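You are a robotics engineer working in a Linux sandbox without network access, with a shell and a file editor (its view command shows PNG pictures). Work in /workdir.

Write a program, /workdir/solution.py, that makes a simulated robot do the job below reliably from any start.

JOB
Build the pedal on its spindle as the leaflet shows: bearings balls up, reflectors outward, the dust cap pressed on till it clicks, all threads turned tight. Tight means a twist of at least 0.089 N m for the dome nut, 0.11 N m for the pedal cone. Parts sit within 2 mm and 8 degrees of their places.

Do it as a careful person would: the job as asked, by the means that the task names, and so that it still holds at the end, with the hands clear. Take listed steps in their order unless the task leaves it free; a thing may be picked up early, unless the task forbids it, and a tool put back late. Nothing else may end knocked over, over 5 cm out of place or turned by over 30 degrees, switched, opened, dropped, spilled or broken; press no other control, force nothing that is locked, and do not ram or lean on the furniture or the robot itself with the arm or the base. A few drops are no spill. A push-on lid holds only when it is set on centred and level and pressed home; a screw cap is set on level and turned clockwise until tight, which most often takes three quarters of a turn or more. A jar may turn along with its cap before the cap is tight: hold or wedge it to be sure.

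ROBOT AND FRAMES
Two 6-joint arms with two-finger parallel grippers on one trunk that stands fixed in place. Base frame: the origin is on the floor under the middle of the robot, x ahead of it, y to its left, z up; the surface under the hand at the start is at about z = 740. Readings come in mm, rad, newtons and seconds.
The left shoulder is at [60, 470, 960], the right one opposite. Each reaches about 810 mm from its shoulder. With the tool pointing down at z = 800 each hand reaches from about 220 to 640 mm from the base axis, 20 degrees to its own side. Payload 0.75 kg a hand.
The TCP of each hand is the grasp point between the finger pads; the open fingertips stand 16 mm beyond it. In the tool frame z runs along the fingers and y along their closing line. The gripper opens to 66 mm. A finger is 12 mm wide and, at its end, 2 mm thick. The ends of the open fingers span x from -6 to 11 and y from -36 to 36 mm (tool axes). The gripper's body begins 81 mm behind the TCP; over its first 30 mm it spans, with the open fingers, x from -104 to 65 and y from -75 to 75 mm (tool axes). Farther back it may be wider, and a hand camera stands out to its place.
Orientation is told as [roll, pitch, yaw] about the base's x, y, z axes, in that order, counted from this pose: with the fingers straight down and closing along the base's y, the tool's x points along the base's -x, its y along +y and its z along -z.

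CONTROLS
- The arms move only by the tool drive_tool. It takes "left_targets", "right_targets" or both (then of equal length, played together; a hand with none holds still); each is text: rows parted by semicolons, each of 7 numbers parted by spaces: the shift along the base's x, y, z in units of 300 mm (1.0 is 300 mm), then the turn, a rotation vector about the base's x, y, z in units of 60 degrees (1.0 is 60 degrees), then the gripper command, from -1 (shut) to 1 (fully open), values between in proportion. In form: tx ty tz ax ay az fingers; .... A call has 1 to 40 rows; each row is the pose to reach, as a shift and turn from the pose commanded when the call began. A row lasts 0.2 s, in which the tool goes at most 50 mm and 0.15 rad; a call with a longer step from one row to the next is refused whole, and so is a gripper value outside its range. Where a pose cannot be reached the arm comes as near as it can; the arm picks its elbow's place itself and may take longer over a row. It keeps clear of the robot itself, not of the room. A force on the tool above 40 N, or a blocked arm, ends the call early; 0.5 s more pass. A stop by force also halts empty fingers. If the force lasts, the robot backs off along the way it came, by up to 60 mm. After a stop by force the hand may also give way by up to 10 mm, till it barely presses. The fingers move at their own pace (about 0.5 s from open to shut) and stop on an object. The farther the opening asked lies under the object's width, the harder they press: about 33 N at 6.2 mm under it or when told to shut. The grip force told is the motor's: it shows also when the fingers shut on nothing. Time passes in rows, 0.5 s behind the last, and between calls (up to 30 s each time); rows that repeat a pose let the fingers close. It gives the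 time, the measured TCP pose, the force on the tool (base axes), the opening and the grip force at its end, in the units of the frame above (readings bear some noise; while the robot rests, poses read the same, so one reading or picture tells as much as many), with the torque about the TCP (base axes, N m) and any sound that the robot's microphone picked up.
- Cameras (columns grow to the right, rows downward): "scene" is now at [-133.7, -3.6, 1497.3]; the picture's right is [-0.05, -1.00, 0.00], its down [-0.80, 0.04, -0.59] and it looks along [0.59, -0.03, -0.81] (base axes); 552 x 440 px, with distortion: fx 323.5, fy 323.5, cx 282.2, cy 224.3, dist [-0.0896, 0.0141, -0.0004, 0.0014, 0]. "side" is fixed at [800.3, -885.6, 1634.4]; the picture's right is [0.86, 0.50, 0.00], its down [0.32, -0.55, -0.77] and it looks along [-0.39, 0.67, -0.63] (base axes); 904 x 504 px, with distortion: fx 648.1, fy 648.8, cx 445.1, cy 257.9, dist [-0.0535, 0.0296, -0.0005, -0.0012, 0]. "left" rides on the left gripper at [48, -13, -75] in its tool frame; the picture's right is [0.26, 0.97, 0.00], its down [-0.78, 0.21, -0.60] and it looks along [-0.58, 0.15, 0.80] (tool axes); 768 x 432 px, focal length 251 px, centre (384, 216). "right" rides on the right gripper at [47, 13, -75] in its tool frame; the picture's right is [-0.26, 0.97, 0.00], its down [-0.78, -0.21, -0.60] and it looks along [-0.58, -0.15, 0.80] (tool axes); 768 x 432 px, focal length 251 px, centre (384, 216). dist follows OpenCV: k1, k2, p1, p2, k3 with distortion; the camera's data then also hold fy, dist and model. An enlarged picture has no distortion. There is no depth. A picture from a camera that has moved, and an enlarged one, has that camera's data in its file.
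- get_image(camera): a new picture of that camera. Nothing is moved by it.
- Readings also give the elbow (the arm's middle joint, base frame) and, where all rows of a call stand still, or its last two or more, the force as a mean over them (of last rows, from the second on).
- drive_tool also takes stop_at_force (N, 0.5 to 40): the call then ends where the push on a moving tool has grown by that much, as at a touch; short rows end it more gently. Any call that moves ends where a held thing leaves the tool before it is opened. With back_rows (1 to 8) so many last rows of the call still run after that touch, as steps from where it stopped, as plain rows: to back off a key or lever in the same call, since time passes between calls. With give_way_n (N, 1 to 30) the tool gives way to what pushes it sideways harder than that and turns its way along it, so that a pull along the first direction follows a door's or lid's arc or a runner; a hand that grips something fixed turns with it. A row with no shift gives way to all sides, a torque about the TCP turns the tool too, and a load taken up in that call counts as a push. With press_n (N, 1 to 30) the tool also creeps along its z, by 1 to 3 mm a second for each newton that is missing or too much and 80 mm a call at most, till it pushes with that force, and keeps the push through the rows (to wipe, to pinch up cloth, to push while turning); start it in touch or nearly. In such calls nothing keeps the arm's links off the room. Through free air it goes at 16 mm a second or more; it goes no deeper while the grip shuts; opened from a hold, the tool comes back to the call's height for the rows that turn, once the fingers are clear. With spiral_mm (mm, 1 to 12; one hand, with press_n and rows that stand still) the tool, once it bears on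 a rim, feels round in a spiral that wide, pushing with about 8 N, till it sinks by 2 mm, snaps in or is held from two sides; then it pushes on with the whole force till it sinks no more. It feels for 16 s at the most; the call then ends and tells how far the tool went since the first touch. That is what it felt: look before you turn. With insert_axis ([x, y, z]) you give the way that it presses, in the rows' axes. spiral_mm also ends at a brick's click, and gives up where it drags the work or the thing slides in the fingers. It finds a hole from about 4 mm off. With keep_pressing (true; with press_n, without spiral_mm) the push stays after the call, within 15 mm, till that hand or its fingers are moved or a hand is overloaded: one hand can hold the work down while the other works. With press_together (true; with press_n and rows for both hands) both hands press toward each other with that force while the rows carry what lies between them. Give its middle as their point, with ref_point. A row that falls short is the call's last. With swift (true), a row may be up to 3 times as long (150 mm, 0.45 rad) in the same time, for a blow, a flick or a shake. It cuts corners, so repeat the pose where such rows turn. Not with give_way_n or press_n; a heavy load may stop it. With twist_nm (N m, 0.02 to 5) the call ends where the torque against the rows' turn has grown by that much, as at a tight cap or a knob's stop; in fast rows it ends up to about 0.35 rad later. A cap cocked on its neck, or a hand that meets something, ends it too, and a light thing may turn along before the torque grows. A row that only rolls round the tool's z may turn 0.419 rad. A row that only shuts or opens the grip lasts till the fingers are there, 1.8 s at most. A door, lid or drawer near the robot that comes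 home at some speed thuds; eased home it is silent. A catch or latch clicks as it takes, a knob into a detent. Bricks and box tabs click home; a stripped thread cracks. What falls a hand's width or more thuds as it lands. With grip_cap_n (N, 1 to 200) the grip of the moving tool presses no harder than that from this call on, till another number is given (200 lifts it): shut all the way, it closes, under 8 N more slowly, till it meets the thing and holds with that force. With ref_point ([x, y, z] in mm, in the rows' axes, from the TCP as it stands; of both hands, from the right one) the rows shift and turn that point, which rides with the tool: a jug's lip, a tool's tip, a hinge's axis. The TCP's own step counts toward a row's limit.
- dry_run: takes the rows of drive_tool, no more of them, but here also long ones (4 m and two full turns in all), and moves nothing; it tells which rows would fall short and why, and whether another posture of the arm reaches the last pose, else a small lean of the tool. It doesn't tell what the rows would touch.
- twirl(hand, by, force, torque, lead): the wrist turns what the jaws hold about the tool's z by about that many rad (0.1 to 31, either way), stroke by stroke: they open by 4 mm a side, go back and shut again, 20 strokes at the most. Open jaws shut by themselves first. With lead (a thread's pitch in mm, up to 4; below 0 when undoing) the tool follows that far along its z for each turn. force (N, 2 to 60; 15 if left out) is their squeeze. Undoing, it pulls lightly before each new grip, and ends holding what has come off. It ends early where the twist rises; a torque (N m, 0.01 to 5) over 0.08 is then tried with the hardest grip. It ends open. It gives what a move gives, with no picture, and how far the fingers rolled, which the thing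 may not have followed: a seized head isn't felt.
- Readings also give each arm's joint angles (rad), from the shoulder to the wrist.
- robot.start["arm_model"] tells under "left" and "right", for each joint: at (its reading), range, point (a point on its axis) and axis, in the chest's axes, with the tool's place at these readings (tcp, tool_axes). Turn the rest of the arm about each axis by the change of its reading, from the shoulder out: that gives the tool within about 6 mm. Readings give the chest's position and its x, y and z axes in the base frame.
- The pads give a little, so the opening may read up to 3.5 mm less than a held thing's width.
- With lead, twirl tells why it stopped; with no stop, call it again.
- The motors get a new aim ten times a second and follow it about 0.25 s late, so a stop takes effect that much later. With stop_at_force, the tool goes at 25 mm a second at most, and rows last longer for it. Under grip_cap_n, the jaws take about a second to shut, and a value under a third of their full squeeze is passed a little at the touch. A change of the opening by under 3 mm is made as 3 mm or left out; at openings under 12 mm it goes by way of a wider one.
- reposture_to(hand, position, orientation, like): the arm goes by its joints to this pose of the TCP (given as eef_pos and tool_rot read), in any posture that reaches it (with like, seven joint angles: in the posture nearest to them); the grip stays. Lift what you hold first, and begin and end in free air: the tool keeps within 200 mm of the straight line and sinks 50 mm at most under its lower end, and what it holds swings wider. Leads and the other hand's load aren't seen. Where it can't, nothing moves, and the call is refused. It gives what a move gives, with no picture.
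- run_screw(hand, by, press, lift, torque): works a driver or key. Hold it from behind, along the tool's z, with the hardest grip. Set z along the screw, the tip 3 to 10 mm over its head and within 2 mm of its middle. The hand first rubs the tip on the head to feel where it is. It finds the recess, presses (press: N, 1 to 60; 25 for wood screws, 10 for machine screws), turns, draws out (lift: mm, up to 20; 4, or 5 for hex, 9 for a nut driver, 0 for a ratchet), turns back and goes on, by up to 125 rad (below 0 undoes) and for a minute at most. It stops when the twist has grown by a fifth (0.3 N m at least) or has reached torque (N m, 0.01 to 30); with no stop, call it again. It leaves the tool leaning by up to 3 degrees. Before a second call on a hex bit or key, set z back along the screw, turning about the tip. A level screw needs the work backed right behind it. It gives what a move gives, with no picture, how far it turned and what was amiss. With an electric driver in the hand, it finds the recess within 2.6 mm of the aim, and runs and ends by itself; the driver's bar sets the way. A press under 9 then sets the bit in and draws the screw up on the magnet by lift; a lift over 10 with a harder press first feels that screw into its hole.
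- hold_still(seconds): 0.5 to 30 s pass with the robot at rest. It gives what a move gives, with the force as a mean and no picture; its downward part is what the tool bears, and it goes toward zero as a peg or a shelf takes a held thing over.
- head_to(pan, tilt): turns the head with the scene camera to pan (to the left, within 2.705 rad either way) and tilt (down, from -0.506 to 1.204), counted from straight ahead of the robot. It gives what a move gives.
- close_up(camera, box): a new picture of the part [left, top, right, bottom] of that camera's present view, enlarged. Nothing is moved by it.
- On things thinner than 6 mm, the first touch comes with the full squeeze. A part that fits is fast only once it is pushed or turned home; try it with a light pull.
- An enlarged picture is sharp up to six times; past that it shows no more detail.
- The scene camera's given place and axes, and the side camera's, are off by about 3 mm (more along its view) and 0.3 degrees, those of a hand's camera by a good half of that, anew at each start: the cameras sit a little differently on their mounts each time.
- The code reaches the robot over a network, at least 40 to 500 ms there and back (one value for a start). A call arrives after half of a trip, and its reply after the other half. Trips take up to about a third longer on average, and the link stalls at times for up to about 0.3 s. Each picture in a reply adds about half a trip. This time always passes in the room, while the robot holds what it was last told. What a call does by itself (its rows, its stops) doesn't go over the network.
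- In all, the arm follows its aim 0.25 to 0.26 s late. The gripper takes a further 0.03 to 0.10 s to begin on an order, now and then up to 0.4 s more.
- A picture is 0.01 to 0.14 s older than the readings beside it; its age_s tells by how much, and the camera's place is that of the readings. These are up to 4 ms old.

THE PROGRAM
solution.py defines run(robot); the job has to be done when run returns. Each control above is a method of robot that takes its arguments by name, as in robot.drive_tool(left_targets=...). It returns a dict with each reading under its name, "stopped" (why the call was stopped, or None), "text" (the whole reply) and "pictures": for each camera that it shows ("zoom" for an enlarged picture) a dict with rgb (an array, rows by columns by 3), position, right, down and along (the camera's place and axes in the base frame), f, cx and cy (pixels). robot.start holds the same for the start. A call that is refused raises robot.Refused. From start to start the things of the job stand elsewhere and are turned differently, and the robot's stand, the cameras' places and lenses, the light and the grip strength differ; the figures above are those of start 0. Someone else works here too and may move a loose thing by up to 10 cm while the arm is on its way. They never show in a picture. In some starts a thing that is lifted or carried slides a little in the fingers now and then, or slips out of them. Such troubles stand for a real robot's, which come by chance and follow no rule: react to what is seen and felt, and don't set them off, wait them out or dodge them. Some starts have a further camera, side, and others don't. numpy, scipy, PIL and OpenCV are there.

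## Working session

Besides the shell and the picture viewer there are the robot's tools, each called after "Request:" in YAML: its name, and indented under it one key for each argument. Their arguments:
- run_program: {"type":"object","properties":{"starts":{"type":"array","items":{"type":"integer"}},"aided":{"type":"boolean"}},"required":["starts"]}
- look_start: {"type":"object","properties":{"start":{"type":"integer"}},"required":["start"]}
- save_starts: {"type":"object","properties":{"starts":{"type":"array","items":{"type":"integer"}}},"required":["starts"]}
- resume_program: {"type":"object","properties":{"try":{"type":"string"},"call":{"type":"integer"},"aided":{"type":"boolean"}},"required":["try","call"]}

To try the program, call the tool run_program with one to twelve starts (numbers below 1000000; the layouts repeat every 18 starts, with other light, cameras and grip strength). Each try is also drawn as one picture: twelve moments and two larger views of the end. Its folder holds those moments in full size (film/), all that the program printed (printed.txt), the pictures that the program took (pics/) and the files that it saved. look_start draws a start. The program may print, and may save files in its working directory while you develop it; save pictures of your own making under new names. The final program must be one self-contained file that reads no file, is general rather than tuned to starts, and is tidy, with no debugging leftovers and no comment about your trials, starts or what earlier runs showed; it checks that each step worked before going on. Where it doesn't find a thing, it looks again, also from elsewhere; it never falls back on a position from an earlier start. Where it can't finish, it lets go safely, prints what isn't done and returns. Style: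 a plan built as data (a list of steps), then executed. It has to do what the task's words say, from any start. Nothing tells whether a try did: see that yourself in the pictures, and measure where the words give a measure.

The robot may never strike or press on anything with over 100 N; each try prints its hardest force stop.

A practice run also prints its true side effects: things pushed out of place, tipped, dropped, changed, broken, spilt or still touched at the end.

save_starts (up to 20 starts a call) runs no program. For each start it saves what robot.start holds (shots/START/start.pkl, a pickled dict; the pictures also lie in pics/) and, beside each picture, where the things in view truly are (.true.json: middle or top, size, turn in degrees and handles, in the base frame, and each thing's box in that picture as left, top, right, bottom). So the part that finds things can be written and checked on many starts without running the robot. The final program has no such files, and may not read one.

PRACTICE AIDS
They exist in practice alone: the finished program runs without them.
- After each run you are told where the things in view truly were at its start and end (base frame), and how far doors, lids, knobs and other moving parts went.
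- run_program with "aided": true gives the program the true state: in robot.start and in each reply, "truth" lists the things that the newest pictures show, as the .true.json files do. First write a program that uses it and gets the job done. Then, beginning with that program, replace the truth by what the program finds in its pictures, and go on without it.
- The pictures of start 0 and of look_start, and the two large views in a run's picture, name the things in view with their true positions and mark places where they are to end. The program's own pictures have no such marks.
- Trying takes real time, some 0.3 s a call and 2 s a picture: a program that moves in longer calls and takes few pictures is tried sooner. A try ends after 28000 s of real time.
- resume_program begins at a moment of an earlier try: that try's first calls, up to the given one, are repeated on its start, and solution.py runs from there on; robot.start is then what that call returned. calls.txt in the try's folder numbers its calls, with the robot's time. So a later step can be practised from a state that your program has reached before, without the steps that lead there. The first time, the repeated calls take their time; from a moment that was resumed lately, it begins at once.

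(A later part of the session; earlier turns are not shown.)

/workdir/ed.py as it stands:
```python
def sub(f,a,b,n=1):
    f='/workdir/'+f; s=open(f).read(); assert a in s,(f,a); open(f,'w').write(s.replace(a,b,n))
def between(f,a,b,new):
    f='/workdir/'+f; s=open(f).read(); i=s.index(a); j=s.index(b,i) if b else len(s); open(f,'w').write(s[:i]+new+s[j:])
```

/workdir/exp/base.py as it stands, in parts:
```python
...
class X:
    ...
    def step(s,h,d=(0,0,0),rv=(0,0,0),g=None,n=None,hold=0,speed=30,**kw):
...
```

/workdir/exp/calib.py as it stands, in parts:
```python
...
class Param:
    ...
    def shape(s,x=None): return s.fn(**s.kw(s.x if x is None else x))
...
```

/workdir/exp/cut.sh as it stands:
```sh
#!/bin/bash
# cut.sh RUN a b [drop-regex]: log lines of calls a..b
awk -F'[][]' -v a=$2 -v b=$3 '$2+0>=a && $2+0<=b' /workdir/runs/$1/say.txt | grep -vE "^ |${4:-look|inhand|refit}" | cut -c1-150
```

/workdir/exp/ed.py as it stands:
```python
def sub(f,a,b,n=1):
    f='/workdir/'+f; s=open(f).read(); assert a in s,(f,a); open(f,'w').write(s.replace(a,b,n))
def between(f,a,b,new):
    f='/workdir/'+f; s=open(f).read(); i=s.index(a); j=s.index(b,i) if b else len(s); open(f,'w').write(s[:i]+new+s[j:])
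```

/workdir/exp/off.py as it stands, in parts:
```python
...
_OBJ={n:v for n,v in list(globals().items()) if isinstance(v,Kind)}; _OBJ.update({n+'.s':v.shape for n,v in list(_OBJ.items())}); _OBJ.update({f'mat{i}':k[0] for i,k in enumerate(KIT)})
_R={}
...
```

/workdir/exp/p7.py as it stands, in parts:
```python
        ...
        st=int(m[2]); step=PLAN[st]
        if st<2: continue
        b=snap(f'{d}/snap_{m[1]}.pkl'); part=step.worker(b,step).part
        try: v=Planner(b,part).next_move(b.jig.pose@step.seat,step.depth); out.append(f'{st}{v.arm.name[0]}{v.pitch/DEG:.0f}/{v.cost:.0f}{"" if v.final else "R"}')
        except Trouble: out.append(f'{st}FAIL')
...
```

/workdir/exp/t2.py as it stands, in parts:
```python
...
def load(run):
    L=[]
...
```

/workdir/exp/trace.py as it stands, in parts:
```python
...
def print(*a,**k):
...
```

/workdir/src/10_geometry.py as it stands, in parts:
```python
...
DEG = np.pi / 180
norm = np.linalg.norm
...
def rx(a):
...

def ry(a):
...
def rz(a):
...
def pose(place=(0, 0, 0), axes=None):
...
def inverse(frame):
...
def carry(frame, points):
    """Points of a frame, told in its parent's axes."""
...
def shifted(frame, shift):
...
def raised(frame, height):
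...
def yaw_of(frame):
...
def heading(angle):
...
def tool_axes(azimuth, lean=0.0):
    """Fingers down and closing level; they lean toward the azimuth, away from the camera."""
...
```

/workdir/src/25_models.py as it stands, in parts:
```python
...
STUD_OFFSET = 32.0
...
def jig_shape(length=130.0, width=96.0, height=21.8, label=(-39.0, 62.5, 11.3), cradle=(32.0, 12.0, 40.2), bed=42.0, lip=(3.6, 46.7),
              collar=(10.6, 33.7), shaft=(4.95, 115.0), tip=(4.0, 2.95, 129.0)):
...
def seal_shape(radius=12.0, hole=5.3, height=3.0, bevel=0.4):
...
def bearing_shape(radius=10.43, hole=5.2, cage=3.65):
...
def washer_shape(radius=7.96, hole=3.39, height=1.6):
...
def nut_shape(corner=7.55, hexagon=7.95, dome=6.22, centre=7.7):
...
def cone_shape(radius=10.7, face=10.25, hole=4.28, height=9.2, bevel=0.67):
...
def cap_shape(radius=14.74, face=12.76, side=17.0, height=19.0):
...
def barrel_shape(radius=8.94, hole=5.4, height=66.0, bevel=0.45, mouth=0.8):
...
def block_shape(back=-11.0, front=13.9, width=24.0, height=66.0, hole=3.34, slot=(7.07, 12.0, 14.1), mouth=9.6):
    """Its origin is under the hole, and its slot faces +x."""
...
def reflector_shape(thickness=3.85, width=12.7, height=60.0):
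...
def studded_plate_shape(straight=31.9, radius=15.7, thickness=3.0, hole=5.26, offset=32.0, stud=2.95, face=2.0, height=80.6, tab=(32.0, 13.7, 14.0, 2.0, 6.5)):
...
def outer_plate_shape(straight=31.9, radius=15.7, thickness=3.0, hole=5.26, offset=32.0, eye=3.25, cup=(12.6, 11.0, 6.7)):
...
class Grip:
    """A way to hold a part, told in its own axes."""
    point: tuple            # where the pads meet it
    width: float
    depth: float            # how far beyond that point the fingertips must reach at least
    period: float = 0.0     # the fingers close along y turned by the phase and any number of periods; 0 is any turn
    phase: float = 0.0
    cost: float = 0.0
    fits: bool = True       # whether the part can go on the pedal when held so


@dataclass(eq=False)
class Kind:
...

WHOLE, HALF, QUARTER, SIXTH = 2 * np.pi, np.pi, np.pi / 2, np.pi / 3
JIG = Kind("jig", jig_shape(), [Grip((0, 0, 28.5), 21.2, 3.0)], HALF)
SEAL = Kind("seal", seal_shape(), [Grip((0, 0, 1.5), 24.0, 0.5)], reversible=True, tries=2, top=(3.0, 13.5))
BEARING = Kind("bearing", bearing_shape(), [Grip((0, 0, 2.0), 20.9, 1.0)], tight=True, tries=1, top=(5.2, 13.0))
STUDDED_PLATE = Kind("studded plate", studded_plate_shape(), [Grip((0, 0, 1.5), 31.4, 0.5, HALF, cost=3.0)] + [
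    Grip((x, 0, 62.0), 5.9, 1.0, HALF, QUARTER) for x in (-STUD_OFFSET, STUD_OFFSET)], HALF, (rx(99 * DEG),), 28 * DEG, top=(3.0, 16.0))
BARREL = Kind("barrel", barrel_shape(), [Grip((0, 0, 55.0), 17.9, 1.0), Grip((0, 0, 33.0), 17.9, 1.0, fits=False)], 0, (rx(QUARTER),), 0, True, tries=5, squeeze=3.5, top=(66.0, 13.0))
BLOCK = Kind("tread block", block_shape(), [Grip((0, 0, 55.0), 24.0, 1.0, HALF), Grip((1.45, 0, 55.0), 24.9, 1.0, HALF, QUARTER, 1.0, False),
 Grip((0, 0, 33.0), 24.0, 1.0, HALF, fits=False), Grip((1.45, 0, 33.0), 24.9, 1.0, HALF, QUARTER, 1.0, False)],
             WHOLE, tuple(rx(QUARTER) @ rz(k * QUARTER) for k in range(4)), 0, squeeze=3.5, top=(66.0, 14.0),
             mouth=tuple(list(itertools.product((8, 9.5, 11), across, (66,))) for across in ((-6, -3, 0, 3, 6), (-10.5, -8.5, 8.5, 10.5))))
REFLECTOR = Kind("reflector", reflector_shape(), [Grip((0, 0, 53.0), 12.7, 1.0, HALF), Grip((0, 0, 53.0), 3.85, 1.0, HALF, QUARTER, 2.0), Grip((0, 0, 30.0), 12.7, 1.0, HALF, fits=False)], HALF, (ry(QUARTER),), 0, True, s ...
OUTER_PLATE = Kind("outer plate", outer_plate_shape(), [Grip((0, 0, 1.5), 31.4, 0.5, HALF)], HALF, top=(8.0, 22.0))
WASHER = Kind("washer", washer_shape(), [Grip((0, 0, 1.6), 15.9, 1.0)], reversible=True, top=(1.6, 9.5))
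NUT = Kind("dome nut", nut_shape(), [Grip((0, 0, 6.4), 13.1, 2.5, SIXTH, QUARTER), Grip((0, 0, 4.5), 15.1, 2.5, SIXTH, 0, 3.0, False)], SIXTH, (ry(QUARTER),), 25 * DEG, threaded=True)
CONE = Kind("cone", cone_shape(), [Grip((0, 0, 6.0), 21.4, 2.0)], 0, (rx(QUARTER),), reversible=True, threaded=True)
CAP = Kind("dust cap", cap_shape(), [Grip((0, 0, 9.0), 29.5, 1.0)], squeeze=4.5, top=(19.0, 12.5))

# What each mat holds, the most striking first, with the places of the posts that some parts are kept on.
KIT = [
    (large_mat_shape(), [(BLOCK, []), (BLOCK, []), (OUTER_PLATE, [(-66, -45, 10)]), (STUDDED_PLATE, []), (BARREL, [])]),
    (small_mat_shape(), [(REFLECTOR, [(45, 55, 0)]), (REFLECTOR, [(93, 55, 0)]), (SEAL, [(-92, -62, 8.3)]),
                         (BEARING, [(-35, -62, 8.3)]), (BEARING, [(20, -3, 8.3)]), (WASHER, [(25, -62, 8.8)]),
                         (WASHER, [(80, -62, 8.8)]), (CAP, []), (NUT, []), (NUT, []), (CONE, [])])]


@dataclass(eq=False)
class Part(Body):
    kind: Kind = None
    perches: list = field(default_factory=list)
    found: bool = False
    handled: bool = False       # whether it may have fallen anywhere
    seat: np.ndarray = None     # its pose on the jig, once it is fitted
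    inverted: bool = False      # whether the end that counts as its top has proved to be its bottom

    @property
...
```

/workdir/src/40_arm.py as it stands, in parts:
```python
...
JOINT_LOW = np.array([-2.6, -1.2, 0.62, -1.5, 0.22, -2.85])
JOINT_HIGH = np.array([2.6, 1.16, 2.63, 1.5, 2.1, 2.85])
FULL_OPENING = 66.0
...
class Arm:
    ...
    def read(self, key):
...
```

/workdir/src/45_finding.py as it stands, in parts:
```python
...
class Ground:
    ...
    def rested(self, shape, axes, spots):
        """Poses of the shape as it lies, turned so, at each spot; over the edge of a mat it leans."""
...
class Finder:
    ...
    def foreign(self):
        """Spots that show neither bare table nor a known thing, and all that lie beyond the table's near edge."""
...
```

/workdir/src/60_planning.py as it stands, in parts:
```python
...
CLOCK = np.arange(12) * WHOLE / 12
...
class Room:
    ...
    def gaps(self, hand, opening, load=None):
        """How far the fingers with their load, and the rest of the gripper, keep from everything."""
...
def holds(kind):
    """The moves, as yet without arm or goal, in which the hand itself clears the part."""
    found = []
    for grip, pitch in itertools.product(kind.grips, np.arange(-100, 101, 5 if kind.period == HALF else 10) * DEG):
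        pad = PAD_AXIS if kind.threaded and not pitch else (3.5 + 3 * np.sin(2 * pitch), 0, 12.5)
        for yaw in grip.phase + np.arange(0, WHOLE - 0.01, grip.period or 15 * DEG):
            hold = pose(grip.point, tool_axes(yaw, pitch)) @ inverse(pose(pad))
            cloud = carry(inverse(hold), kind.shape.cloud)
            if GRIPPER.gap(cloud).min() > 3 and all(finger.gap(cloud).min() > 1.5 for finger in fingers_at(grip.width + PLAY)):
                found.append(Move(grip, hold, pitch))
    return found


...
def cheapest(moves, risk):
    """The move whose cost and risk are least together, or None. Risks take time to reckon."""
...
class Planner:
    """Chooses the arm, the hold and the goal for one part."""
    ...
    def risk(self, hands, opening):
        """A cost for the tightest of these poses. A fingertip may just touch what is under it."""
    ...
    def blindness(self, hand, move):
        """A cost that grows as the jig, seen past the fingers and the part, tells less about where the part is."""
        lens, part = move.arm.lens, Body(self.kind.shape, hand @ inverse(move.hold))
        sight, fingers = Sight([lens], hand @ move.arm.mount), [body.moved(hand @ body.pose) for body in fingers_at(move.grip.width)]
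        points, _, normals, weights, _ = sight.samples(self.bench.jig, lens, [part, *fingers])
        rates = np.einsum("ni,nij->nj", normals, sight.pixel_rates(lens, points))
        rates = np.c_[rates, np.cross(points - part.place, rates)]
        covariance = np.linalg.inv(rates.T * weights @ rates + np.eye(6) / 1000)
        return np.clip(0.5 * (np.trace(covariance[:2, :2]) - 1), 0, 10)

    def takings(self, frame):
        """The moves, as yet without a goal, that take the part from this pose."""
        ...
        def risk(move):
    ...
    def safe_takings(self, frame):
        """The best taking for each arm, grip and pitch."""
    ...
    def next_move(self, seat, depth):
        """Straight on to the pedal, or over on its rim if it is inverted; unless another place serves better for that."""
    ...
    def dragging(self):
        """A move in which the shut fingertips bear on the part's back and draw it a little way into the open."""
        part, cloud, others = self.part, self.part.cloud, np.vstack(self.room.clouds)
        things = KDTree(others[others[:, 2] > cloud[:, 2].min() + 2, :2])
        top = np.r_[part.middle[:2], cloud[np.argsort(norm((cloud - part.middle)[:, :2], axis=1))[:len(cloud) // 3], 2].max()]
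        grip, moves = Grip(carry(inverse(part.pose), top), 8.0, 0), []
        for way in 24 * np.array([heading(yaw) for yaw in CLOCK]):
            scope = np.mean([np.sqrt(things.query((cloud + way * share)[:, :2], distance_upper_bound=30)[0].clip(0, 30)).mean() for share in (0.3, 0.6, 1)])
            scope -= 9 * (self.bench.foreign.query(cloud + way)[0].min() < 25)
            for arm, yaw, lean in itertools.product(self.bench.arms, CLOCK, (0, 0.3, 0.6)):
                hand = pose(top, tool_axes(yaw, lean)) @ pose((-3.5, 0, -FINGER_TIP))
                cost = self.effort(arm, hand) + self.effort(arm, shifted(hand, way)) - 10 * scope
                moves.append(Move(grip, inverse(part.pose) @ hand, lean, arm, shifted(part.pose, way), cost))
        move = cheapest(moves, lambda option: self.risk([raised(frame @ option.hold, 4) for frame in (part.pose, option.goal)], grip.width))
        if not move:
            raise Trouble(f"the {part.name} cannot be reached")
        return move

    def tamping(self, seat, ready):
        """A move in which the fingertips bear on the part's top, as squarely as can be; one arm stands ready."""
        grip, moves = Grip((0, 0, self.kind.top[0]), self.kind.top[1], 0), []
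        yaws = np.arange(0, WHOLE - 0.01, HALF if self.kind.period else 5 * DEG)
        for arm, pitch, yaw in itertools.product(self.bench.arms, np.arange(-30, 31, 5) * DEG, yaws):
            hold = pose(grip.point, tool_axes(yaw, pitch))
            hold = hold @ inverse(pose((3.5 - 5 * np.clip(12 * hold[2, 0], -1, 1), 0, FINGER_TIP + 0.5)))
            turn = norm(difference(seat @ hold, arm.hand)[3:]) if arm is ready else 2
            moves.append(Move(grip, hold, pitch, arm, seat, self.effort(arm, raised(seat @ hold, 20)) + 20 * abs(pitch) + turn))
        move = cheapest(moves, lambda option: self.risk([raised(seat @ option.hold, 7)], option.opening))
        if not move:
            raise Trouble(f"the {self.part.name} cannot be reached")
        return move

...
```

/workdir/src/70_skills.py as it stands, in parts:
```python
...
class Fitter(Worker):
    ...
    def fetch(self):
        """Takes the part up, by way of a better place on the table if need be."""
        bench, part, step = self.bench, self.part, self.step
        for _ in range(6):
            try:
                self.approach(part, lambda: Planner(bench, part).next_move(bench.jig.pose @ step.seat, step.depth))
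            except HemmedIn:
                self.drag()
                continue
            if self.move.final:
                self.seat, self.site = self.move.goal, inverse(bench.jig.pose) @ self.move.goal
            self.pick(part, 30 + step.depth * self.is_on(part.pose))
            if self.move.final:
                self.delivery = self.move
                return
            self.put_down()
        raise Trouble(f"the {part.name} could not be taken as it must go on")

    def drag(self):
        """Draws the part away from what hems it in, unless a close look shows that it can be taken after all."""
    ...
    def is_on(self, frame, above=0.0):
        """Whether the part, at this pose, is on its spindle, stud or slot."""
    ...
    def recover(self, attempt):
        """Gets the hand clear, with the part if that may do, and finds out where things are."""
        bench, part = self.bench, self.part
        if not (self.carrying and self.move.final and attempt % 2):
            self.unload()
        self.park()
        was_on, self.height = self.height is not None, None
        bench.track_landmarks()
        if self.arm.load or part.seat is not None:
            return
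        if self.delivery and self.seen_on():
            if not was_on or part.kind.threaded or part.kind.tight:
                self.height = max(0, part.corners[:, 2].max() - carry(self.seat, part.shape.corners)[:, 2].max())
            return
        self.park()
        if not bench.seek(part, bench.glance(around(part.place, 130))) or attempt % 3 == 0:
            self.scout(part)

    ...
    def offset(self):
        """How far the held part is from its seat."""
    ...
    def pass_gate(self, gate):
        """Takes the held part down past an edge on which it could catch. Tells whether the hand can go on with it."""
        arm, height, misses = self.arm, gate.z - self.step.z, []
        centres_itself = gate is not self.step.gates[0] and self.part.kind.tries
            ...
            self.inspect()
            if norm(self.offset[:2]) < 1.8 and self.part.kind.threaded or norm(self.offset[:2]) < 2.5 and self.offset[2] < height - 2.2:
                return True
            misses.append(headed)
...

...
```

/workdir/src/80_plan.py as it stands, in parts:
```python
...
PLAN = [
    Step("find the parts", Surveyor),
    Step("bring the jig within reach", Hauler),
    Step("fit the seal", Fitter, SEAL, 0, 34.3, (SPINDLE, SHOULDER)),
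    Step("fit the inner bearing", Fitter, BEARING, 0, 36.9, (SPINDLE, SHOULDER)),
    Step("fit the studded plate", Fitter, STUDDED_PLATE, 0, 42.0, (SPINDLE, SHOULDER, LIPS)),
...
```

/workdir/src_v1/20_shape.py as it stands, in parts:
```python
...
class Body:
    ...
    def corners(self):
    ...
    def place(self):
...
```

```bash
cd /workdir && cat > _e.py <<'EOF'
from ed import *
sub('src/40_arm.py',"1.16, 2.63,","1.16, 2.65,")
f='src/60_planning.py'
sub(f,"np.clip(0.5 * (np.trace","np.clip(0.8 * (np.trace")
sub(f,"hold = pose(grip.point, tool_axes(yaw, pitch)) @ inverse(pose(pad))","hold = pose(grip.point, tool_axes(yaw, pitch) @ rx(grip.cant)) @ inverse(pose(pad))")
f='src/25_models.py'
sub(f,'''    fits: bool = True       # whether the part can go on the pedal when held so
''','''    fits: bool = True       # whether the part can go on the pedal when held so
    cant: float = 0.0       # how far the closing line is off level
''')
between(f,'WHOLE, HALF, QUARTER, SIXTH =','# What each mat holds','''WHOLE, HALF, QUARTER, SIXTH = 2 * np.pi, np.pi, np.pi / 2, np.pi / 3
JIG = Kind("jig", jig_shape(), [Grip((0, 0, 28.5), 21.2, 3.0)], HALF)
SEAL = Kind("seal", seal_shape(), [Grip((0, 0, 1.5), 24.0, 0.5)], reversible=True, tries=2, top=(3.0, 13.5))
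BEARING = Kind("bearing", bearing_shape(), [Grip((0, 0, 2.0), 20.9)], tight=True, tries=1, top=(5.2, 13.0))
STUDDED_PLATE = Kind(
    "studded plate", studded_plate_shape(),
    [Grip((0, 0, 1.5), 31.4, 0.5, HALF, cost=3.0)]
    + [Grip((x, 0, 62.0), 5.9, period=HALF, phase=QUARTER) for x in (-STUD_OFFSET, STUD_OFFSET)],
    HALF, sides=(rx(99 * DEG),), tip=28 * DEG, top=(3.0, 16.0))
BARREL = Kind(
    "barrel", barrel_shape(), [Grip((0, 0, 55.0), 17.9), Grip((0, 0, 33.0), 17.9, fits=False)],
    sides=(rx(QUARTER),), tip=0, reversible=True, tries=5, squeeze=3.5, top=(66.0, 13.0))
BLOCK = Kind(
    "tread block", block_shape(),
    [Grip((0, 0, 55.0), 24.0, period=HALF), Grip((0, 0, 33.0), 24.0, period=HALF, fits=False)]
    + [Grip((1.45, 0, z), 24.9, period=HALF, phase=QUARTER, cost=1.0, fits=False) for z in (55.0, 33.0)],
    WHOLE, sides=tuple(rx(QUARTER) @ rz(k * QUARTER) for k in range(4)), tip=0, squeeze=3.5, top=(66.0, 14.0),
    mouth=tuple(list(itertools.product((8, 9.5, 11), across, (66,))) for across in ((-6, -3, 0, 3, 6), (-10.5, -8.5, 8.5, 10.5))))
REFLECTOR = Kind(
    "reflector", reflector_shape(),
    [Grip((0, 0, 53.0), 12.7, period=HALF), Grip((0, 0, 53.0), 3.85, period=HALF, phase=QUARTER, cost=2.0),
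     Grip((0, 0, 30.0), 12.7, period=HALF, fits=False)],
    HALF, sides=(ry(QUARTER),), tip=0, reversible=True, squeeze=3.5, drop=17, top=(60.0, 3.0))
OUTER_PLATE = Kind(
    "outer plate", outer_plate_shape(),
    [Grip((0, 0, 1.5), 31.4, 0.5, HALF, cost=abs(side), cant=side * 7 * DEG) for side in (0, -1, 1)], HALF, top=(8.0, 22.0))
WASHER = Kind("washer", washer_shape(), [Grip((0, 0, 1.6), 15.9)], reversible=True, top=(1.6, 9.5))
NUT = Kind(
    "dome nut", nut_shape(),
    [Grip((0, 0, 6.4), 13.1, 2.5, SIXTH, QUARTER), Grip((0, 0, 4.5), 15.1, 2.5, SIXTH, cost=3.0, fits=False)],
    SIXTH, sides=(ry(QUARTER),), tip=25 * DEG, threaded=True)
CONE = Kind("cone", cone_shape(), [Grip((0, 0, 6.0), 21.4, 2.0)], sides=(rx(QUARTER),), reversible=True, threaded=True)
CAP = Kind("dust cap", cap_shape(), [Grip((0, 0, 9.0), 29.5)], squeeze=4.5, top=(19.0, 12.5))

''')
sub(f,"    depth: float            # how far","    depth: float = 1.0      # how far")
f='src/70_skills.py'
sub(f,'''            if norm(self.offset[:2]) < 1.8 and self.part.kind.threaded or norm(self.offset[:2]) < 2.5 and self.offset[2] < height - 2.2:
''','''            aside, past = norm(self.offset[:2]), height - self.offset[2]
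            if aside < 1.8 and self.part.kind.threaded or aside < 2.5 and past > max(2.2, 1.3 + aside):
''')
EOF
python3 _e.py; cd exp; sed -i 's/{v.pitch\/DEG:.0f}/{v.pitch\/DEG:.0f}{"c" if v.grip.cant else ""}/' p7.py; python3 p7.py 04[13] | grep -oE " (4[lr]|10[lrF])[^ ]*" | tr '\n' ' '; cd ..; exp/cut.sh 043_start105 494 665 "bands|look|refit|inhand|settle|travel" | cut -c1-130 | tail -62
```

```text
 4l5/1  10l10/1  4l10/1  10l5/1  4l5/1  10l5/1  4l5/1  10l-5/1  4l30/6  10l10/1  4l5/1  10l10/1  4l5/1  10l10/1  4l15/2  10l-10/2  4l75/8R  4l10/1  10l0/1  4l10/2  10l10/1  4l5/1  10l10/1  4l10/0  10l-5/1  4l80/8R  10l5c/3  4l10/1  10l5/1  4l5/1  10l5/1  4l25/6  10l10/1  4l10/1  10l10/1  4l-20/5  4l5/1  10l10/1  4l5/1  10l10/1  4l100/14R  10l10/1  4l-40/7R  10l5/1 [583]   glide [-0.6 -0.3 -6.9 0.6 0.6 -0.1] F [-8 10 31] 2.4 push 28 z 122.3
[584]   glide [-0.7 -0.6 -4.0 0.4 0.6 -0.1] F [-7 8 30] 2.6 push 32 z 122.4
[585]   glide [-0.5 -0.6 -4.0 0.5 0.5 -0.1] F [-2 4 32] 2.6 push 32 z 122.4
[585]   NOTE pushed [-0.6 -0.6 -10.9 0.5 0.5 -0.1] [-2 4 32]
[586]   glide [1.8 -1.6 2.8 -0.4 -0.3 0.2] F [-2 0 -7] 23.3
[587]   glide [0.5 -0.4 4.2 -0.2 -0.3 0.2] F [-1 1 -8] 23.3
[589]   SEATED 3.6 from 3 reflector 0.83 [0.0 -0.0 3.6 0.7 -0.1 -0.8] TRUE [39 -13 81] tilt 0 yaw 179
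[590]   glide [1.6 -1.1 0.9 -0.0 -0.2 0.0] F [3 -3 6] 17.3
[595]   fingers 3.0 -> 2.6 0.0N [-0.9 1.0 0.2 0.2 0.2 0.0]
[596]   glide [-0.6 0.8 -4.3 0.2 0.2 0.0] F [5 -3 12] 2.4 push 0 z 122.8
[597]   glide [-1.9 1.4 -9.0 0.6 0.7 0.1] F [-1 2 17] 2.4 push 3 z 122.8
[598]   glide [-2.3 1.5 -8.8 1.0 0.7 0.1] F [1 -1 22] 2.6 push 8 z 122.6
[599]   glide [-1.8 1.1 -8.9 0.7 0.9 0.1] F [9 -7 31] 2.6 push 13 z 122.5
[600]   glide [-0.3 0.0 -8.5 0.6 0.6 -0.3] F [-1 2 29] 2.9 push 18 z 122.0
[601]   glide [-0.6 0.5 -9.0 0.6 0.6 0.0] F [-12 13 27] 2.6 push 23 z 122.0
[602]   glide [-1.0 0.9 -8.4 0.7 0.7 0.0] F [-0 -0 37] 2.6 push 28 z 122.0
[603]   glide [-0.5 0.2 -4.0 0.5 0.5 0.1] F [4 -6 37] 2.9 push 32 z 122.0
[604]   glide [-0.3 -0.0 -4.0 0.4 0.5 -0.3] F [6 -7 37] 2.9 push 32 z 122.0
[604]   NOTE pushed [-0.4 -0.0 -10.6 0.4 0.5 -0.3] [6 -7 37]
[605]   glide [1.5 -0.9 -0.2 -0.0 -0.2 -0.0] F [-2 0 -8] 22.6
[606]   glide [-0.7 0.5 -1.1 -0.2 -0.1 -0.0] F [-0 0 -7] 22.6
[608]   SEATED 3.8 from 3 reflector 0.81 [0.0 -0.1 3.8 1.4 0.1 -1.0] TRUE [40 -14 81] tilt 0 yaw 178
[609]   glide [0.8 -0.6 1.0 0.1 -0.0 0.0] F [-1 -1 4] 16.6
[612]   fingers 3.0 -> 3.4 0.1N [-0.8 0.4 0.3 0.2 0.2 -0.1]
[613]   glide [-1.2 0.5 -5.3 0.4 0.4 -0.2] F [2 -3 14] 2.9 push 0 z 122.4
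[614]   glide [-1.6 1.3 -9.0 0.7 0.7 0.1] F [5 -3 20] 2.9 push 3 z 122.4
[615]   glide [-1.3 0.9 -8.9 0.7 0.8 -0.4] F [-1 3 21] 2.9 push 8 z 122.3
[616]   glide [-1.2 0.9 -8.9 0.6 0.6 -0.1] F [-9 11 21] 2.9 push 13 z 122.2
[617]   glide [-1.4 0.8 -8.8 0.6 0.8 -0.0] F [9 -7 36] 2.9 push 18 z 122.0
[618]   glide [-1.2 0.2 -8.9 0.6 0.7 0.3] F [-2 2 34] 3.1 push 23 z 121.9
[619]   glide [-1.4 0.8 -7.7 0.7 0.7 -0.1] F [4 -2 39] 2.9 push 28 z 121.9
[620]   glide [-0.0 -0.3 -3.9 0.5 0.4 0.1] F [-0 0 36] 3.1 push 32 z 121.8
[621]   glide [0.1 -0.8 -4.0 0.3 0.4 -0.2] F [-3 4 34] 3.6 push 32 z 121.8
[621]   NOTE pushed [0.1 -0.7 -10.4 0.3 0.4 -0.2] [-3 4 34]
[622]   glide [0.7 -0.1 0.8 -0.2 -0.2 -0.1] F [-1 1 -7] 23.3
[623]   glide [0.5 -0.6 0.4 -0.2 -0.2 -0.1] F [0 1 -8] 23.3
[625]   SEATED 0.5 from 3 reflector 0.74 [0.1 -0.1 -0.3 1.1 1.8 -1.2] TRUE [40 -14 81] tilt 0 yaw 178
[625] TROUBLE the reflector is not in its seat
[625] PRINT fit the second reflector: the reflector is not in its seat
[625] RECOVER 1 TRUE [40 -14 81] tilt 0 yaw 178
[626]   fingers 23.0 -> 23.3 0.1N [-0.6 0.8 -1.8 -0.0 0.0 -0.0]
[634] TRACK [0 0 0] [0 0 0] [0 0 0] jig at [346 142] 161 [([347.0, 144.0], 162.0)] [0.2, 0.19, 0.42, 0.3, 0.59, 0.64]
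[638]   SEATED 0.4 from 59 reflector 0.89 [-0.0 -0.0 0.4 0.3 -0.2 -1.3] TRUE [40 -14 81] tilt 0 yaw 178
[638] TROUBLE no way to take the reflector was found
[638] PLAN reflector: left w8.0 pitch0 pick lean0 az-30 put lean0 az-30 at [406 117 791] final=False cost -31.7 cpu 0.1
[641] TROUBLE no way to take the reflector was found
[642]   glide [-0.0 -1.2 2.7 -0.2 -0.2 0.2] F [-1 0 4] 8.4
[643]   glide [-0.4 -0.5 -1.1 -0.1 0.0 0.1] F [-1 2 9] 8.4 push 4 z 111.4
[644]   glide [2.0 -1.7 2.8 -0.4 -0.5 0.1] F [-13 10 -1] 8.4 push 4 z 107.5
[645]   glide [0.1 0.6 -2.9 0.3 0.4 -0.0] F [-1 -0 -7] 8.4
[647]   match reflector 0.49 [385 129 785] tilt 0
[647] TROUBLE no way to take the reflector was found
[647] TROUBLE the reflector cannot be reached
[647] PRINT fit the second reflector: the reflector cannot be reached
[647] RECOVER 2 TRUE [38 -13 81] tilt 0 yaw 179
[648]   fingers 16.0 -> 15.6 0.0N [0.3 -0.1 1.1 0.0 -0.0 0.0]
[656] TRACK [0 0 0] [0 0 0] [0 0 0] jig at [346 142] 161 [([347.0, 144.0], 162.0)] [0.15, 0.17, 0.42, 0.31, 0.59, 0.64]
[660]   SEATED 0.3 from 59 reflector 0.89 [-0.1 0.0 0.2 -0.0 -1.2 -1.2] TRUE [38 -13 81] tilt 0 yaw 179
[661]   glide [-1.3 0.5 -1.1 0.1 0.1 -0.0] F [0 -0 -7] 15.6
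[663]   SEATED 0.8 from 0 reflector 0.82 [-0.1 -0.0 0.7 0.1 -1.3 -1.2] TRUE [38 -13 81] tilt 0 yaw 179
[665] ===== 10 fit the outer plate real 1037 cpu 114
[665] PLAN outer plate: left w31.4 pitch-5 pick lean-5 az-85 put lean-5 az-19 at [346 142 851] final=True cost 2.7 cpu 0.1
```

```bash
cd /workdir && exp/cut.sh 043_start105 535 580 "bands|look|inhand|settle|push [12]" | cut -c1-140 | grep -v "^\[5[345].\]   \(refit\|glide\)" | tail -36; python3 tools_mont.py v/m.png 3 0.67 runs/043_start105/ov/0589_r.jpg runs/043_start105/ov/0638_r.jpg runs/043_start105/ov/0589_w.jpg
```

```text
[540]   fingers 9.2 -> 12.2 15.9N [0.4 0.3 0.4 0.1 0.0 -0.1]
[543]   travel [389 127 938] miss [0 0 -1 -0 0 -0] cpu 0.1
[545]   >> off seat [1.5 -0.3 81.4 0.7 0.1 0.4] gates [59.3] TRUE [39 -13 162] tilt 1 yaw 179
[554]   >> off seat [0.2 -0.8 62.8 -0.1 -0.5 -0.1] gates [59.3] TRUE [38 -13 144] tilt 0 yaw 179
[560]   refit tread block 0.79 [-0.8 0.7 0.0 -0.1 -0.1 -0.3]
[560]   >> off seat [0.5 -0.4 61.5 -0.2 -0.5 -0.3] gates [59.3] TRUE [38 -13 143] tilt 0 yaw 179
[563]   refit tread block 0.81 [-1.0 1.0 0.0 -0.2 -0.2 -0.3]
[563]   >> off seat [-0.7 0.7 54.4 0.5 0.2 -0.3] gates [59.3] TRUE [37 -12 136] tilt 0 yaw 179
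[568]   fingers 20.7 -> 21.1 0.0N [-0.0 -0.2 0.3 -0.0 -0.1 -0.1]
[569]   glide [1.3 -0.0 0.9 -0.0 -0.2 0.0] F [-1 1 -7] 21.1
[571]   refit reflector 0.76 [0.1 -0.0 1.7 0.3 0.1 -0.6]
[571]   refit reflector 0.82 [-0.0 -0.0 0.6 0.3 -0.6 -0.5]
[571]   refit reflector 0.85 [-0.1 -0.0 -0.4 0.3 -1.3 -0.2]
[571]   refit reflector 0.82 [-0.1 0.0 -0.7 0.5 -2.3 0.1]
[571]   refit reflector 0.77 [-0.2 0.0 -2.1 0.4 -2.9 0.3]
[571]   SEATED 5.6 from 11 reflector 0.85 [-0.1 -0.0 5.6 0.3 -1.3 -0.2] TRUE [38 -12 81] tilt 0 yaw 179
[572]   glide [0.5 0.6 1.0 -0.0 -0.2 0.1] F [2 -2 5] 17.3
[576]   fingers 3.0 -> 2.4 0.1N [-0.5 0.6 0.0 0.3 0.3 0.0]
[577]   glide [-1.7 0.7 -5.3 0.5 0.4 -0.3] F [2 -2 14] 1.9 push 0 z 122.9
[578]   glide [-2.8 1.0 -8.9 0.8 0.9 0.2] F [3 -2 20] 1.9 push 3 z 122.8
[579]   glide [-0.6 0.0 -8.7 0.6 0.5 -0.3] F [2 -1 20] 2.2 push 8 z 122.5
```

View /workdir/v/m.png

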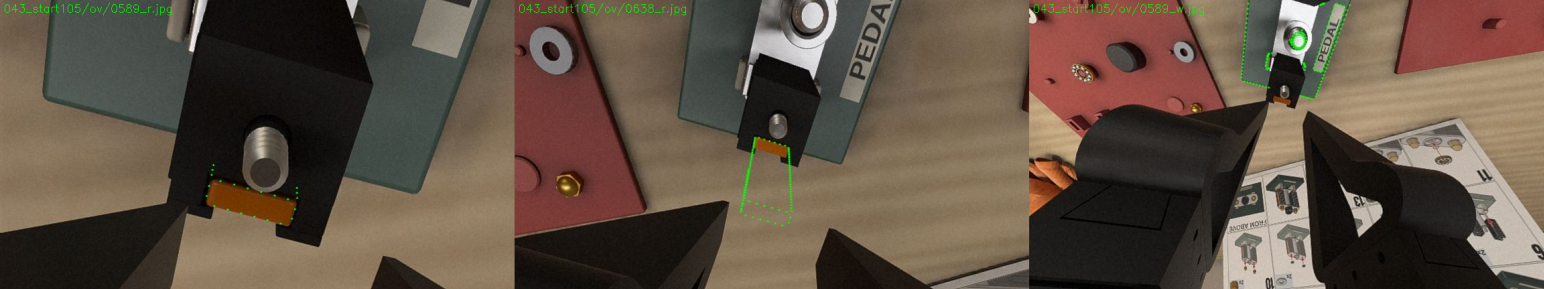

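```bash
cd /workdir && cat > _e.py <<'EOF'
from ed import *
f='src/60_planning.py'
sub(f,"        move = cheapest(moves, lambda option: self.risk([raised(seat @ option.hold, 7)], option.opening))\n",
"""        move = cheapest(moves, lambda option: self.risk([raised(seat @ option.hold, 7)], option.opening)
                        + self.risk([seat @ option.hold], grip.width))
""")
f='src/70_skills.py'
sub(f,'''            except HemmedIn:
                self.drag()
''','''            except HemmedIn:
                if self.is_on(part.pose):
                    raise
                self.drag()
''')
sub(f,'''            if not was_on or part.kind.threaded or part.kind.tight:
                self.height = max(0, part.corners[:, 2].max() - carry(self.seat, part.shape.corners)[:, 2].max())
''','''            height = max(0, part.corners[:, 2].max() - carry(self.seat, part.shape.corners)[:, 2].max())
            if not was_on or height < 1.5 or part.kind.threaded or part.kind.tight:
                self.height = height
''')
EOF
python3 _e.py; cd exp; cat > p9.py <<'EOF'
"tamping plans on every step's snapshot"
s=open('/workdir/exp/p7.py').read().replace("if st<2: continue","if st<2 or not step.kind.top: continue").replace("next_move(b.jig.pose@step.seat,step.depth)","tamping(b.jig.pose@step.seat,None)").replace('{"" if v.final else "R"}','')
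exec(s)
EOF
python3 p9.py 043; cd ..; exp/cut.sh 043_start99 360 1150 "bands|look|inhand|settle|glide|travel|refit|TRACK|PRINT" | cut -c1-135 | grep -v "fingers.*0.[0-9]N" | head -75
```

```text
01 2l10/9 3l0/4 4l0/3 5l0/3 6l0/2 7l0/2 8l-5/4 9l5/4 10l0/2 11l0/3 12l0/3 15l0/2 17l0/2 2
03 2r10/9 3r0/4 4r0/3 5r0/3 6r0/2 7l0/2 8r-5/4 9l-5/4 10r0/2 11r0/3 12l0/3 15r0/2 17r0/2 2
05 2l-10/9 3l0/4 4l0/3 5l0/3 6l0/2 7l0/2 8l-5/4 9l5/4 10l0/2 1
06 2r10/9 3r0/4 4r0/3 5r0/3 6r0/2 7r0/2 8r-5/4 9r5/4 10r0/2 11r0/3 12r0/3 15r0/2 17r0/2 2
90 2l10/9 3l0/4 4l0/3 5l0/3 6r0/2 7l0/2 8r-5/4 9l-5/4 10l0/2 11r0/3 12l0/3 15l0/2 17l0/2 2
91 2l10/9 3l0/4 4l0/3 5l0/3 6r0/2 7l0/2 8r-5/4 9l-5/4 10l0/2 11r0/3 12l0/3 15l0/2 17l0/2 2
92 2r10/9 3r0/4 4r0/3 5r0/3 6l0/2 7r0/2 8l-5/4 9l5/4 10r0/2 11l0/3 12r0/3 15r0/2 17r0/2 2
93 2r10/9 3r0/4 4r0/3 1
94 2l10/9 3l0/4 4l0/3 5r0/3 6l0/2 7r0/2 8l-5/4 9r5/4 10l0/2 11l0/3 12r0/3 15l0/2 17l0/2 2
95 2l10/9 3l0/4 4l0/3 5l0/3 6l0/2 7l0/2 8l5/4 9l-5/4 10l0/2 11l0/3 12l0/3 15l0/2 17l0/2 2
97 2l10/9 3l0/4 4r0/3 5l0/3 6r0/2 7l0/2 8r-5/4 9l-5/4 10r0/2 11r0/3 12l0/3 15l0/2 17l0/2 2
99 2r10/9 3r0/4 4r0/3 5r0/3 6r0/2 7l0/2 8r-5/4 9l-5/4 10r0/2 11r0/3 12l0/3 15r0/2 2
[360] ===== 7 fit the second tread block real 609 cpu 43
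[360] PLAN tread block: left w24.0 pitch10 pick lean10 az-107 put lean10 az-77 at [339 3 785] final=True cost 1.5 cpu 0.0
[381]   fingers 20.5 -> 23.0 9.8N [0.2 0.5 0.5 0.1 0.0 -0.1]
[384]   ! drive_tool stopped in row 5 (left hand): the held thing left the tool; the commanded pose is now the measured one
[384] TROUBLE stopped in row 5 (left hand): the held thing left the tool; the commanded pose is now the measured one
[384] RECOVER 1 TRUE [284 216 12] tilt 90 yaw -1
[398]   SEATED inf from 78 tread block 0.89 [0.0 0.0 0.0 0.0 0.0 0.0] TRUE [8 -32 78] tilt 0 yaw 1
[401]   match tread block 0.91 [626 220 751] tilt 90
[401] TROUBLE no way to take the tread block was found
[401] PLAN tread block: left w8.0 pitch17 pick lean17 az-30 put lean17 az-30 at [647 232 751] final=False cost -49.1 cpu 0.1
[405] PLAN tread block: left w8.0 pitch17 pick lean17 az-30 put lean17 az-30 at [646 232 754] final=False cost -49.0 cpu 0.1
[408] TROUBLE no way to take the tread block was found
[416] TROUBLE no way to take the tread block was found
[416] PLAN tread block: left w8.0 pitch34 pick lean34 az-60 put lean34 az-60 at [652 221 754] final=False cost -49.1 cpu 0.1
[419] TROUBLE no way to take the tread block was found
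[426] TROUBLE no way to take the tread block was found
[426] PLAN tread block: left w8.0 pitch34 pick lean34 az-60 put lean34 az-60 at [653 238 754] final=False cost -50.5 cpu 0.1
[429] TROUBLE no way to take the tread block was found
[436] TROUBLE no way to take the tread block was found
[436] PLAN tread block: left w8.0 pitch34 pick lean34 az-0 put lean34 az-0 at [659 241 754] final=False cost -50.7 cpu 0.1
[439] TROUBLE no way to take the tread block was found
[445] TROUBLE no way to take the tread block was found
[445] PLAN tread block: left w8.0 pitch34 pick lean34 az0 put lean34 az0 at [662 246 753] final=False cost -50.8 cpu 0.1
[448] TROUBLE no way to take the tread block was found
[454] TROUBLE no way to take the tread block was found
[454] PLAN tread block: left w8.0 pitch34 pick lean34 az-60 put lean34 az-60 at [656 257 753] final=False cost -50.8 cpu 0.1
[457] TROUBLE no way to take the tread block was found
[464] TROUBLE the tread block could not be taken as it must go on
[464] RECOVER 2 TRUE [312 240 12] tilt 90 yaw -6
[475]   match tread block 0.83 [656 244 754] tilt 90
[475] TROUBLE no way to take the tread block was found
[475] PLAN tread block: left w8.0 pitch17 pick lean17 az-30 put lean17 az-30 at [656 268 754] final=False cost -51.6 cpu 0.1
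[479] TROUBLE no way to take the tread block was found
[486] TROUBLE no way to take the tread block was found
[486] PLAN tread block: left w8.0 pitch17 pick lean17 az-30 put lean17 az-30 at [656 276 753] final=False cost -52.2 cpu 0.1
[489] TROUBLE no way to take the tread block was found
[497] TROUBLE no way to take the tread block was found
[497] PLAN tread block: left w8.0 pitch17 pick lean17 az-30 put lean17 az-30 at [656 286 753] final=False cost -52.6 cpu 0.1
[500] TROUBLE no way to take the tread block was found
[507] TROUBLE no way to take the tread block was found
[507] PLAN tread block: left w8.0 pitch17 pick lean17 az-30 put lean17 az-30 at [656 295 753] final=False cost -52.9 cpu 0.1
[510] TROUBLE no way to take the tread block was found
[517] TROUBLE no way to take the tread block was found
[517] PLAN tread block: left w8.0 pitch17 pick lean17 az-30 put lean17 az-30 at [656 304 754] final=False cost -53.1 cpu 0.1
[520] TROUBLE no way to take the tread block was found
[527] TROUBLE no way to take the tread block was found
[527] PLAN tread block: left w8.0 pitch17 pick lean17 az-30 put lean17 az-30 at [655 314 753] final=False cost -53.2 cpu 0.1
[530] TROUBLE no way to take the tread block was found
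[537] TROUBLE the tread block could not be taken as it must go on
[537] RECOVER 3 TRUE [309 294 12] tilt 90 yaw -9
[548]   match tread block 0.86 [660 232 751] tilt 90
[552]   match tread block 0.84 [657 232 752] tilt 90
[552] TROUBLE no way to take the tread block was found
[552] PLAN tread block: left w8.0 pitch17 pick lean17 az-30 put lean17 az-30 at [657 256 752] final=False cost -53.2 cpu 0.1
[555] PLAN tread block: left w8.0 pitch17 pick lean17 az-30 put lean17 az-30 at [659 257 751] final=False cost -53.3 cpu 0.1
[558] TROUBLE no way to take the tread block was found
[565] TROUBLE no way to take the tread block was found
[565] PLAN tread block: left w8.0 pitch17 pick lean17 az-30 put lean17 az-30 at [659 260 751] final=False cost -53.3 cpu 0.1
[568] TROUBLE no way to take the tread block was found
[574] TROUBLE no way to take the tread block was found
[574] PLAN tread block: left w8.0 pitch17 pick lean17 az-30 put lean17 az-30 at [660 269 750] final=False cost -53.4 cpu 0.1
[577] PLAN tread block: left w8.0 pitch17 pick lean17 az-30 put lean17 az-30 at [659 269 754] final=False cost -53.4 cpu 0.1
[580] PLAN tread block: left w8.0 pitch17 pick lean17 az-30 put lean17 az-30 at [659 269 751] final=False cost -53.4 cpu 0.1
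[583] PLAN tread block: left w8.0 pitch17 pick lean17 az-30 put lean17 az-30 at [660 269 754] final=False cost -53.4 cpu 0.1
[586] TROUBLE the tread block could not be made out
[586] RECOVER 4 TRUE [309 306 12] tilt 90 yaw -9
[597]   match tread block 0.86 [660 245 751] tilt 90
[597] TROUBLE no way to take the tread block was found
[597] PLAN tread block: left w8.0 pitch17 pick lean17 az-30 put lean17 az-30 at [660 269 751] final=False cost -53.4 cpu 0.1
[601] PLAN tread block: left w8.0 pitch17 pick lean17 az-30 put lean17 az-30 at [659 270 754] final=False cost -53.4 cpu 0.1
[604] PLAN tread block: left w8.0 pitch17 pick lean17 az-30 put lean17 az-30 at [659 270 751] final=False cost -53.4 cpu 0.1
[607] TROUBLE no way to take the tread block was found
[613] TROUBLE no way to take the tread block was found
[613] PLAN tread block: left w8.0 pitch17 pick lean17 az-30 put lean17 az-30 at [660 276 754] final=False cost -53.4 cpu 0.1
[616] PLAN tread block: left w8.0 pitch17 pick lean17 az-30 put lean17 az-30 at [659 277 751] final=False cost -53.5 cpu 0.1
```

```bash
cd /workdir && cat > _e.py <<'EOF'
from ed import *
sub('src/60_planning.py',"self.risk([seat @ option.hold], grip.width))","self.risk([raised(seat @ option.hold, 2)], grip.width))")
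EOF
python3 _e.py; cd exp; python3 p9.py 043_start9[01]; cd ..; exp/cut.sh 043_start99 620 1150 "bands|look|inhand|settle|glide|travel|refit|TRACK|PRINT|w8.0|no way" | cut -c1-135 | grep -v "fingers.*0.[0-9]N" | sed '/===== 8/q' | head -30; cat > exp/p10.py <<'EOF'
exec(open('/workdir/exp/off.py').read())
def snap(path):
    class U(pickle.Unpickler):
        def persistent_load(s,n): return None if n=='robot' else _OBJ.get(n) or globals()[n]
    return U(open(path,'rb')).load()[0]
b=snap('/workdir/runs/043_start99/snap_360.pkl'); step=PLAN[7]; part=step.worker(b,step).part
print('mats',[(m.place.round(),round(yaw_of(m.pose)/DEG)) for m in b.ground.mats],'leaflet',b.furniture[1].place.round(),yaw_of(b.furniture[1].pose)/DEG)
for side in BLOCK.sides[:2]:
  for spot in ((628,186),(656,210),(653,276)):
    part.pose=b.ground.rested(BLOCK.shape,rz(0.05)@side,np.array([[*spot,740.]]))[0]
    P=Planner(b,part); T=list(P.takings(part.pose)); S=P.safe_takings(part.pose)
    print(part.place.round(),part.pose[:3,2].round(2),len(T),[(m.grip.point[2],round(m.pitch/DEG),np.round(P.room.gaps(raised(part.pose@m.hold,2),m.opening),1).tolist()) for m in T][:8],len(S))
EOF
python3 exp/p10.py
```

```text
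90 2l0/5 3l0/4 4l0/3 5l0/3 6r0/2 7l0/2 8r-5/4 9l-5/4 10l0/2 11r0/3 12l0/3 15l0/2 17l0/2 2
91 2l0/5 3l0/4 4l0/3 5l0/3 6r0/2 7l0/2 8r-5/4 9l-5/4 10l0/2 11r0/3 12l0/3 15l0/2 17l0/2 2
[639] TROUBLE the tread block could not be made out
[639] RECOVER 5 TRUE [310 321 12] tilt 90 yaw -10
[650]   match tread block 0.85 [660 260 751] tilt 90
[712] TROUBLE the tread block could not be taken as it must go on
[712] RECOVER 6 TRUE [311 370 12] tilt 90 yaw -12
[723]   match tread block 0.85 [660 309 751] tilt 90
[727]   match tread block 0.83 [657 309 752] tilt 90
[749] PLAN tread block: left w24.9 pitch60 pick lean-30 az88 put lean60 az30 at [381 159 740] final=False cost 10.7 cpu 2.1
[765]   fingers 21.4 -> 23.8 12.4N [-0.0 0.5 -1.4 -0.0 -0.0 0.4]
[777]   PUT [379 161 739] tilt 0 TRUE [30 191 33] tilt 0 yaw -162
[777] PLAN tread block: left w24.0 pitch0 pick lean-0 az-59 put lean0 az-77 at [339 3 785] final=True cost 0.4 cpu 0.0
[788]   fingers 20.5 -> 22.6 11.5N [0.5 0.9 0.1 0.2 -0.1 0.1]
[793]   >> off seat [-0.1 -1.9 97.5 -0.1 -0.0 0.2] gates [77.6] TRUE [-7 31 176] tilt 0 yaw -180
[797]   >> off seat [0.3 -0.7 81.1 -0.4 -0.2 0.0] gates [77.6] TRUE [-7 33 160] tilt 1 yaw -180
[801]   >> off seat [-0.3 0.8 68.2 1.0 0.4 0.3] gates [77.6] TRUE [-7 34 147] tilt 1 yaw -180
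[805]   >> off seat [0.1 0.2 75.3 0.1 -0.1 0.8] gates [77.6] TRUE [-7 34 154] tilt 0 yaw -180
[816]   SEATED 0.8 from 0 tread block 0.87 [-0.5 1.1 0.5 -0.3 -0.1 0.0] TRUE [-8 34 78] tilt 0 yaw 179
[818] ===== 8 fit the first reflector real 1514 cpu 284
mats [(array([ 482., -305.,  749.]), -87), (array([513., 177., 749.]), -93)] leaflet [689. -57. 740.] -1.7735834142687505
[625. 219. 752.] [ 0.05 -1.    0.  ] 0 [] 0
[653. 243. 752.] [ 0.05 -1.    0.  ] 0 [] 0
[650. 309. 752.] [ 0.05 -1.    0.  ] 0 [] 0
[626. 219. 751.] [ 0.05 -1.    0.  ] 0 [] 0
[654. 243. 751.] [ 0.05 -1.    0.  ] 0 [] 0
[651. 309. 751.] [ 0.05 -1.    0.  ] 0 [] 0
```

```bash
cd /workdir && cat > _e.py <<'EOF'
from ed import *
between('src/60_planning.py',"        for way in 24 * np.array(","            for arm, yaw, lean in",'''        for way in (length * heading(yaw) for length in (24, 48) for yaw in CLOCK):
            ranges = [things.query((cloud + way * share)[:, :2])[0] for share in (0.2, 0.4, 0.7, 1)]
            reach = min(norm((top + way - arm.linkage.shoulder)[:2]) for arm in self.bench.arms)
            gain = 10 * np.sqrt(np.minimum(ranges, 30)).mean() - 0.1 * max(0, abs(reach - 400) - 100)
            gain -= 90 * (self.bench.foreign.query(cloud + way)[0].min() < 25)
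''')
sub('src/60_planning.py',"shifted(hand, way)) - 10 * scope","shifted(hand, way)) - gain")
sub('src/60_planning.py',"draw it a little way into the open.","draw it into the open, or within reach.")
EOF
python3 _e.py; for a in "97 studded" "97 cone" "105 studded"; do set -- $a; n=$(grep -a "TROUBLE the $2" runs/043_start$1/say.txt | head -1 | sed -E 's/\[([0-9]+)\].*/\1/'); echo "== $a"; exp/cut.sh 043_start$1 $((n-8)) $((n+16)) "bands|look|inhand|settle|glide|travel|TRACK|PRINT" | cut -c1-135 | head -14; done
```

```text
== 97 studded
[230]   refit studded plate 0.52 [-4.7 10.9 -0.3 0.1 -0.0 0.9]
[230]   match studded plate 0.59 [664 -396 741] tilt 3
[230]   PUT [664 -396 741] tilt 3 TRUE [89 318 22] tilt 0 yaw 19
[230] PLAN studded plate: right w5.9 pitch15 pick lean14 az6 put lean15 az-19 at [315 3 782] final=True cost 1.3 cpu 0.0
[236]   refit studded plate 0.11 [-0.0 -2.7 -1.3 1.5 0.0 -0.5]
[236]   match studded plate 0.09 [678 -440 775] tilt 83
[236] TROUBLE the studded plate is not where it was
[236] RECOVER 1 TRUE [89 318 22] tilt 0 yaw 19
[237]   fingers 25.9 -> 25.7 0.0N [-0.5 -0.0 -1.2 0.0 0.1 0.0]
[244]   match studded plate 0.18 [545 -451 756] tilt 99
[245]   match studded plate 0.20 [544 -450 757] tilt 98
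[246]   match studded plate 0.35 [695 -174 756] tilt 99
[247]   match studded plate 0.30 [659 -160 775] tilt 100
[248]   match studded plate 0.35 [212 -484 809] tilt 140
== 97 cone
[1286]   refit bearing 0.86 [-0.5 -0.0 -1.0 -0.4 -0.1 0.0]
[1286]   refit bearing 0.80 [-0.4 -0.2 -1.7 3.2 -5.2 -0.0]
[1286]   SEATED 0.6 from 3 bearing 0.86 [-0.5 -0.0 -1.0 -0.4 -0.1 0.0] TRUE [-1 0 117] tilt 0 yaw 60
[1288] ===== 16 screw on the cone real 3984 cpu 190
[1288] PLAN cone: right w21.4 pitch0 pick lean-53 az17 put lean0 az176 at [315 3 860] final=True cost 3.8 cpu 0.2
[1292]   refit cone 0.13 [-3.5 3.6 2.4 1.4 -0.2 -0.9]
[1292]   match cone 0.12 [562 -279 760] tilt 94
[1292] TROUBLE the cone is not where it was
[1292] RECOVER 1 TRUE [155 -376 4] tilt 0 yaw 74
[1293]   fingers 41.4 -> 41.7 0.0N [2.7 -0.6 3.7 -0.1 -0.2 -0.1]
[1303]   match cone 0.82 [470 -372 740] tilt 0
[1303] PLAN cone: right w21.4 pitch0 pick lean0 az30 put lean0 az-169 at [315 3 860] final=True cost 0.1 cpu 0.1
[1307]   refit cone 0.77 [0.9 -0.2 0.3 -0.0 0.1 -0.0]
== 105 studded
[179]   fingers 13.9 -> 14.2 0.1N [0.8 -0.4 0.7 -0.1 -0.1 -0.0]
[182]   refit studded plate 0.34 [6.4 10.8 0.8 -0.1 0.2 -4.0]
[182]   match studded plate 0.19 [280 -156 749] tilt 0
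[182] TROUBLE the studded plate is not where it was
[182] RECOVER 1 TRUE [138 -19 40] tilt 0 yaw -11
[183]   fingers 13.9 -> 14.2 0.1N [0.2 -0.0 0.0 -0.0 -0.3 -0.1]
[190]   match studded plate 0.67 [484 122 740] tilt 0
[190] PLAN studded plate: left w5.9 pitch0 pick lean0 az-120 put lean0 az-109 at [346 142 782] final=True cost 0.3 cpu 0.0
[194]   refit studded plate 0.85 [0.8 -0.1 0.1 -0.2 0.1 -0.0]
[197]   refit studded plate 0.83 [0.1 0.1 0.1 0.0 0.0 -0.1]
```

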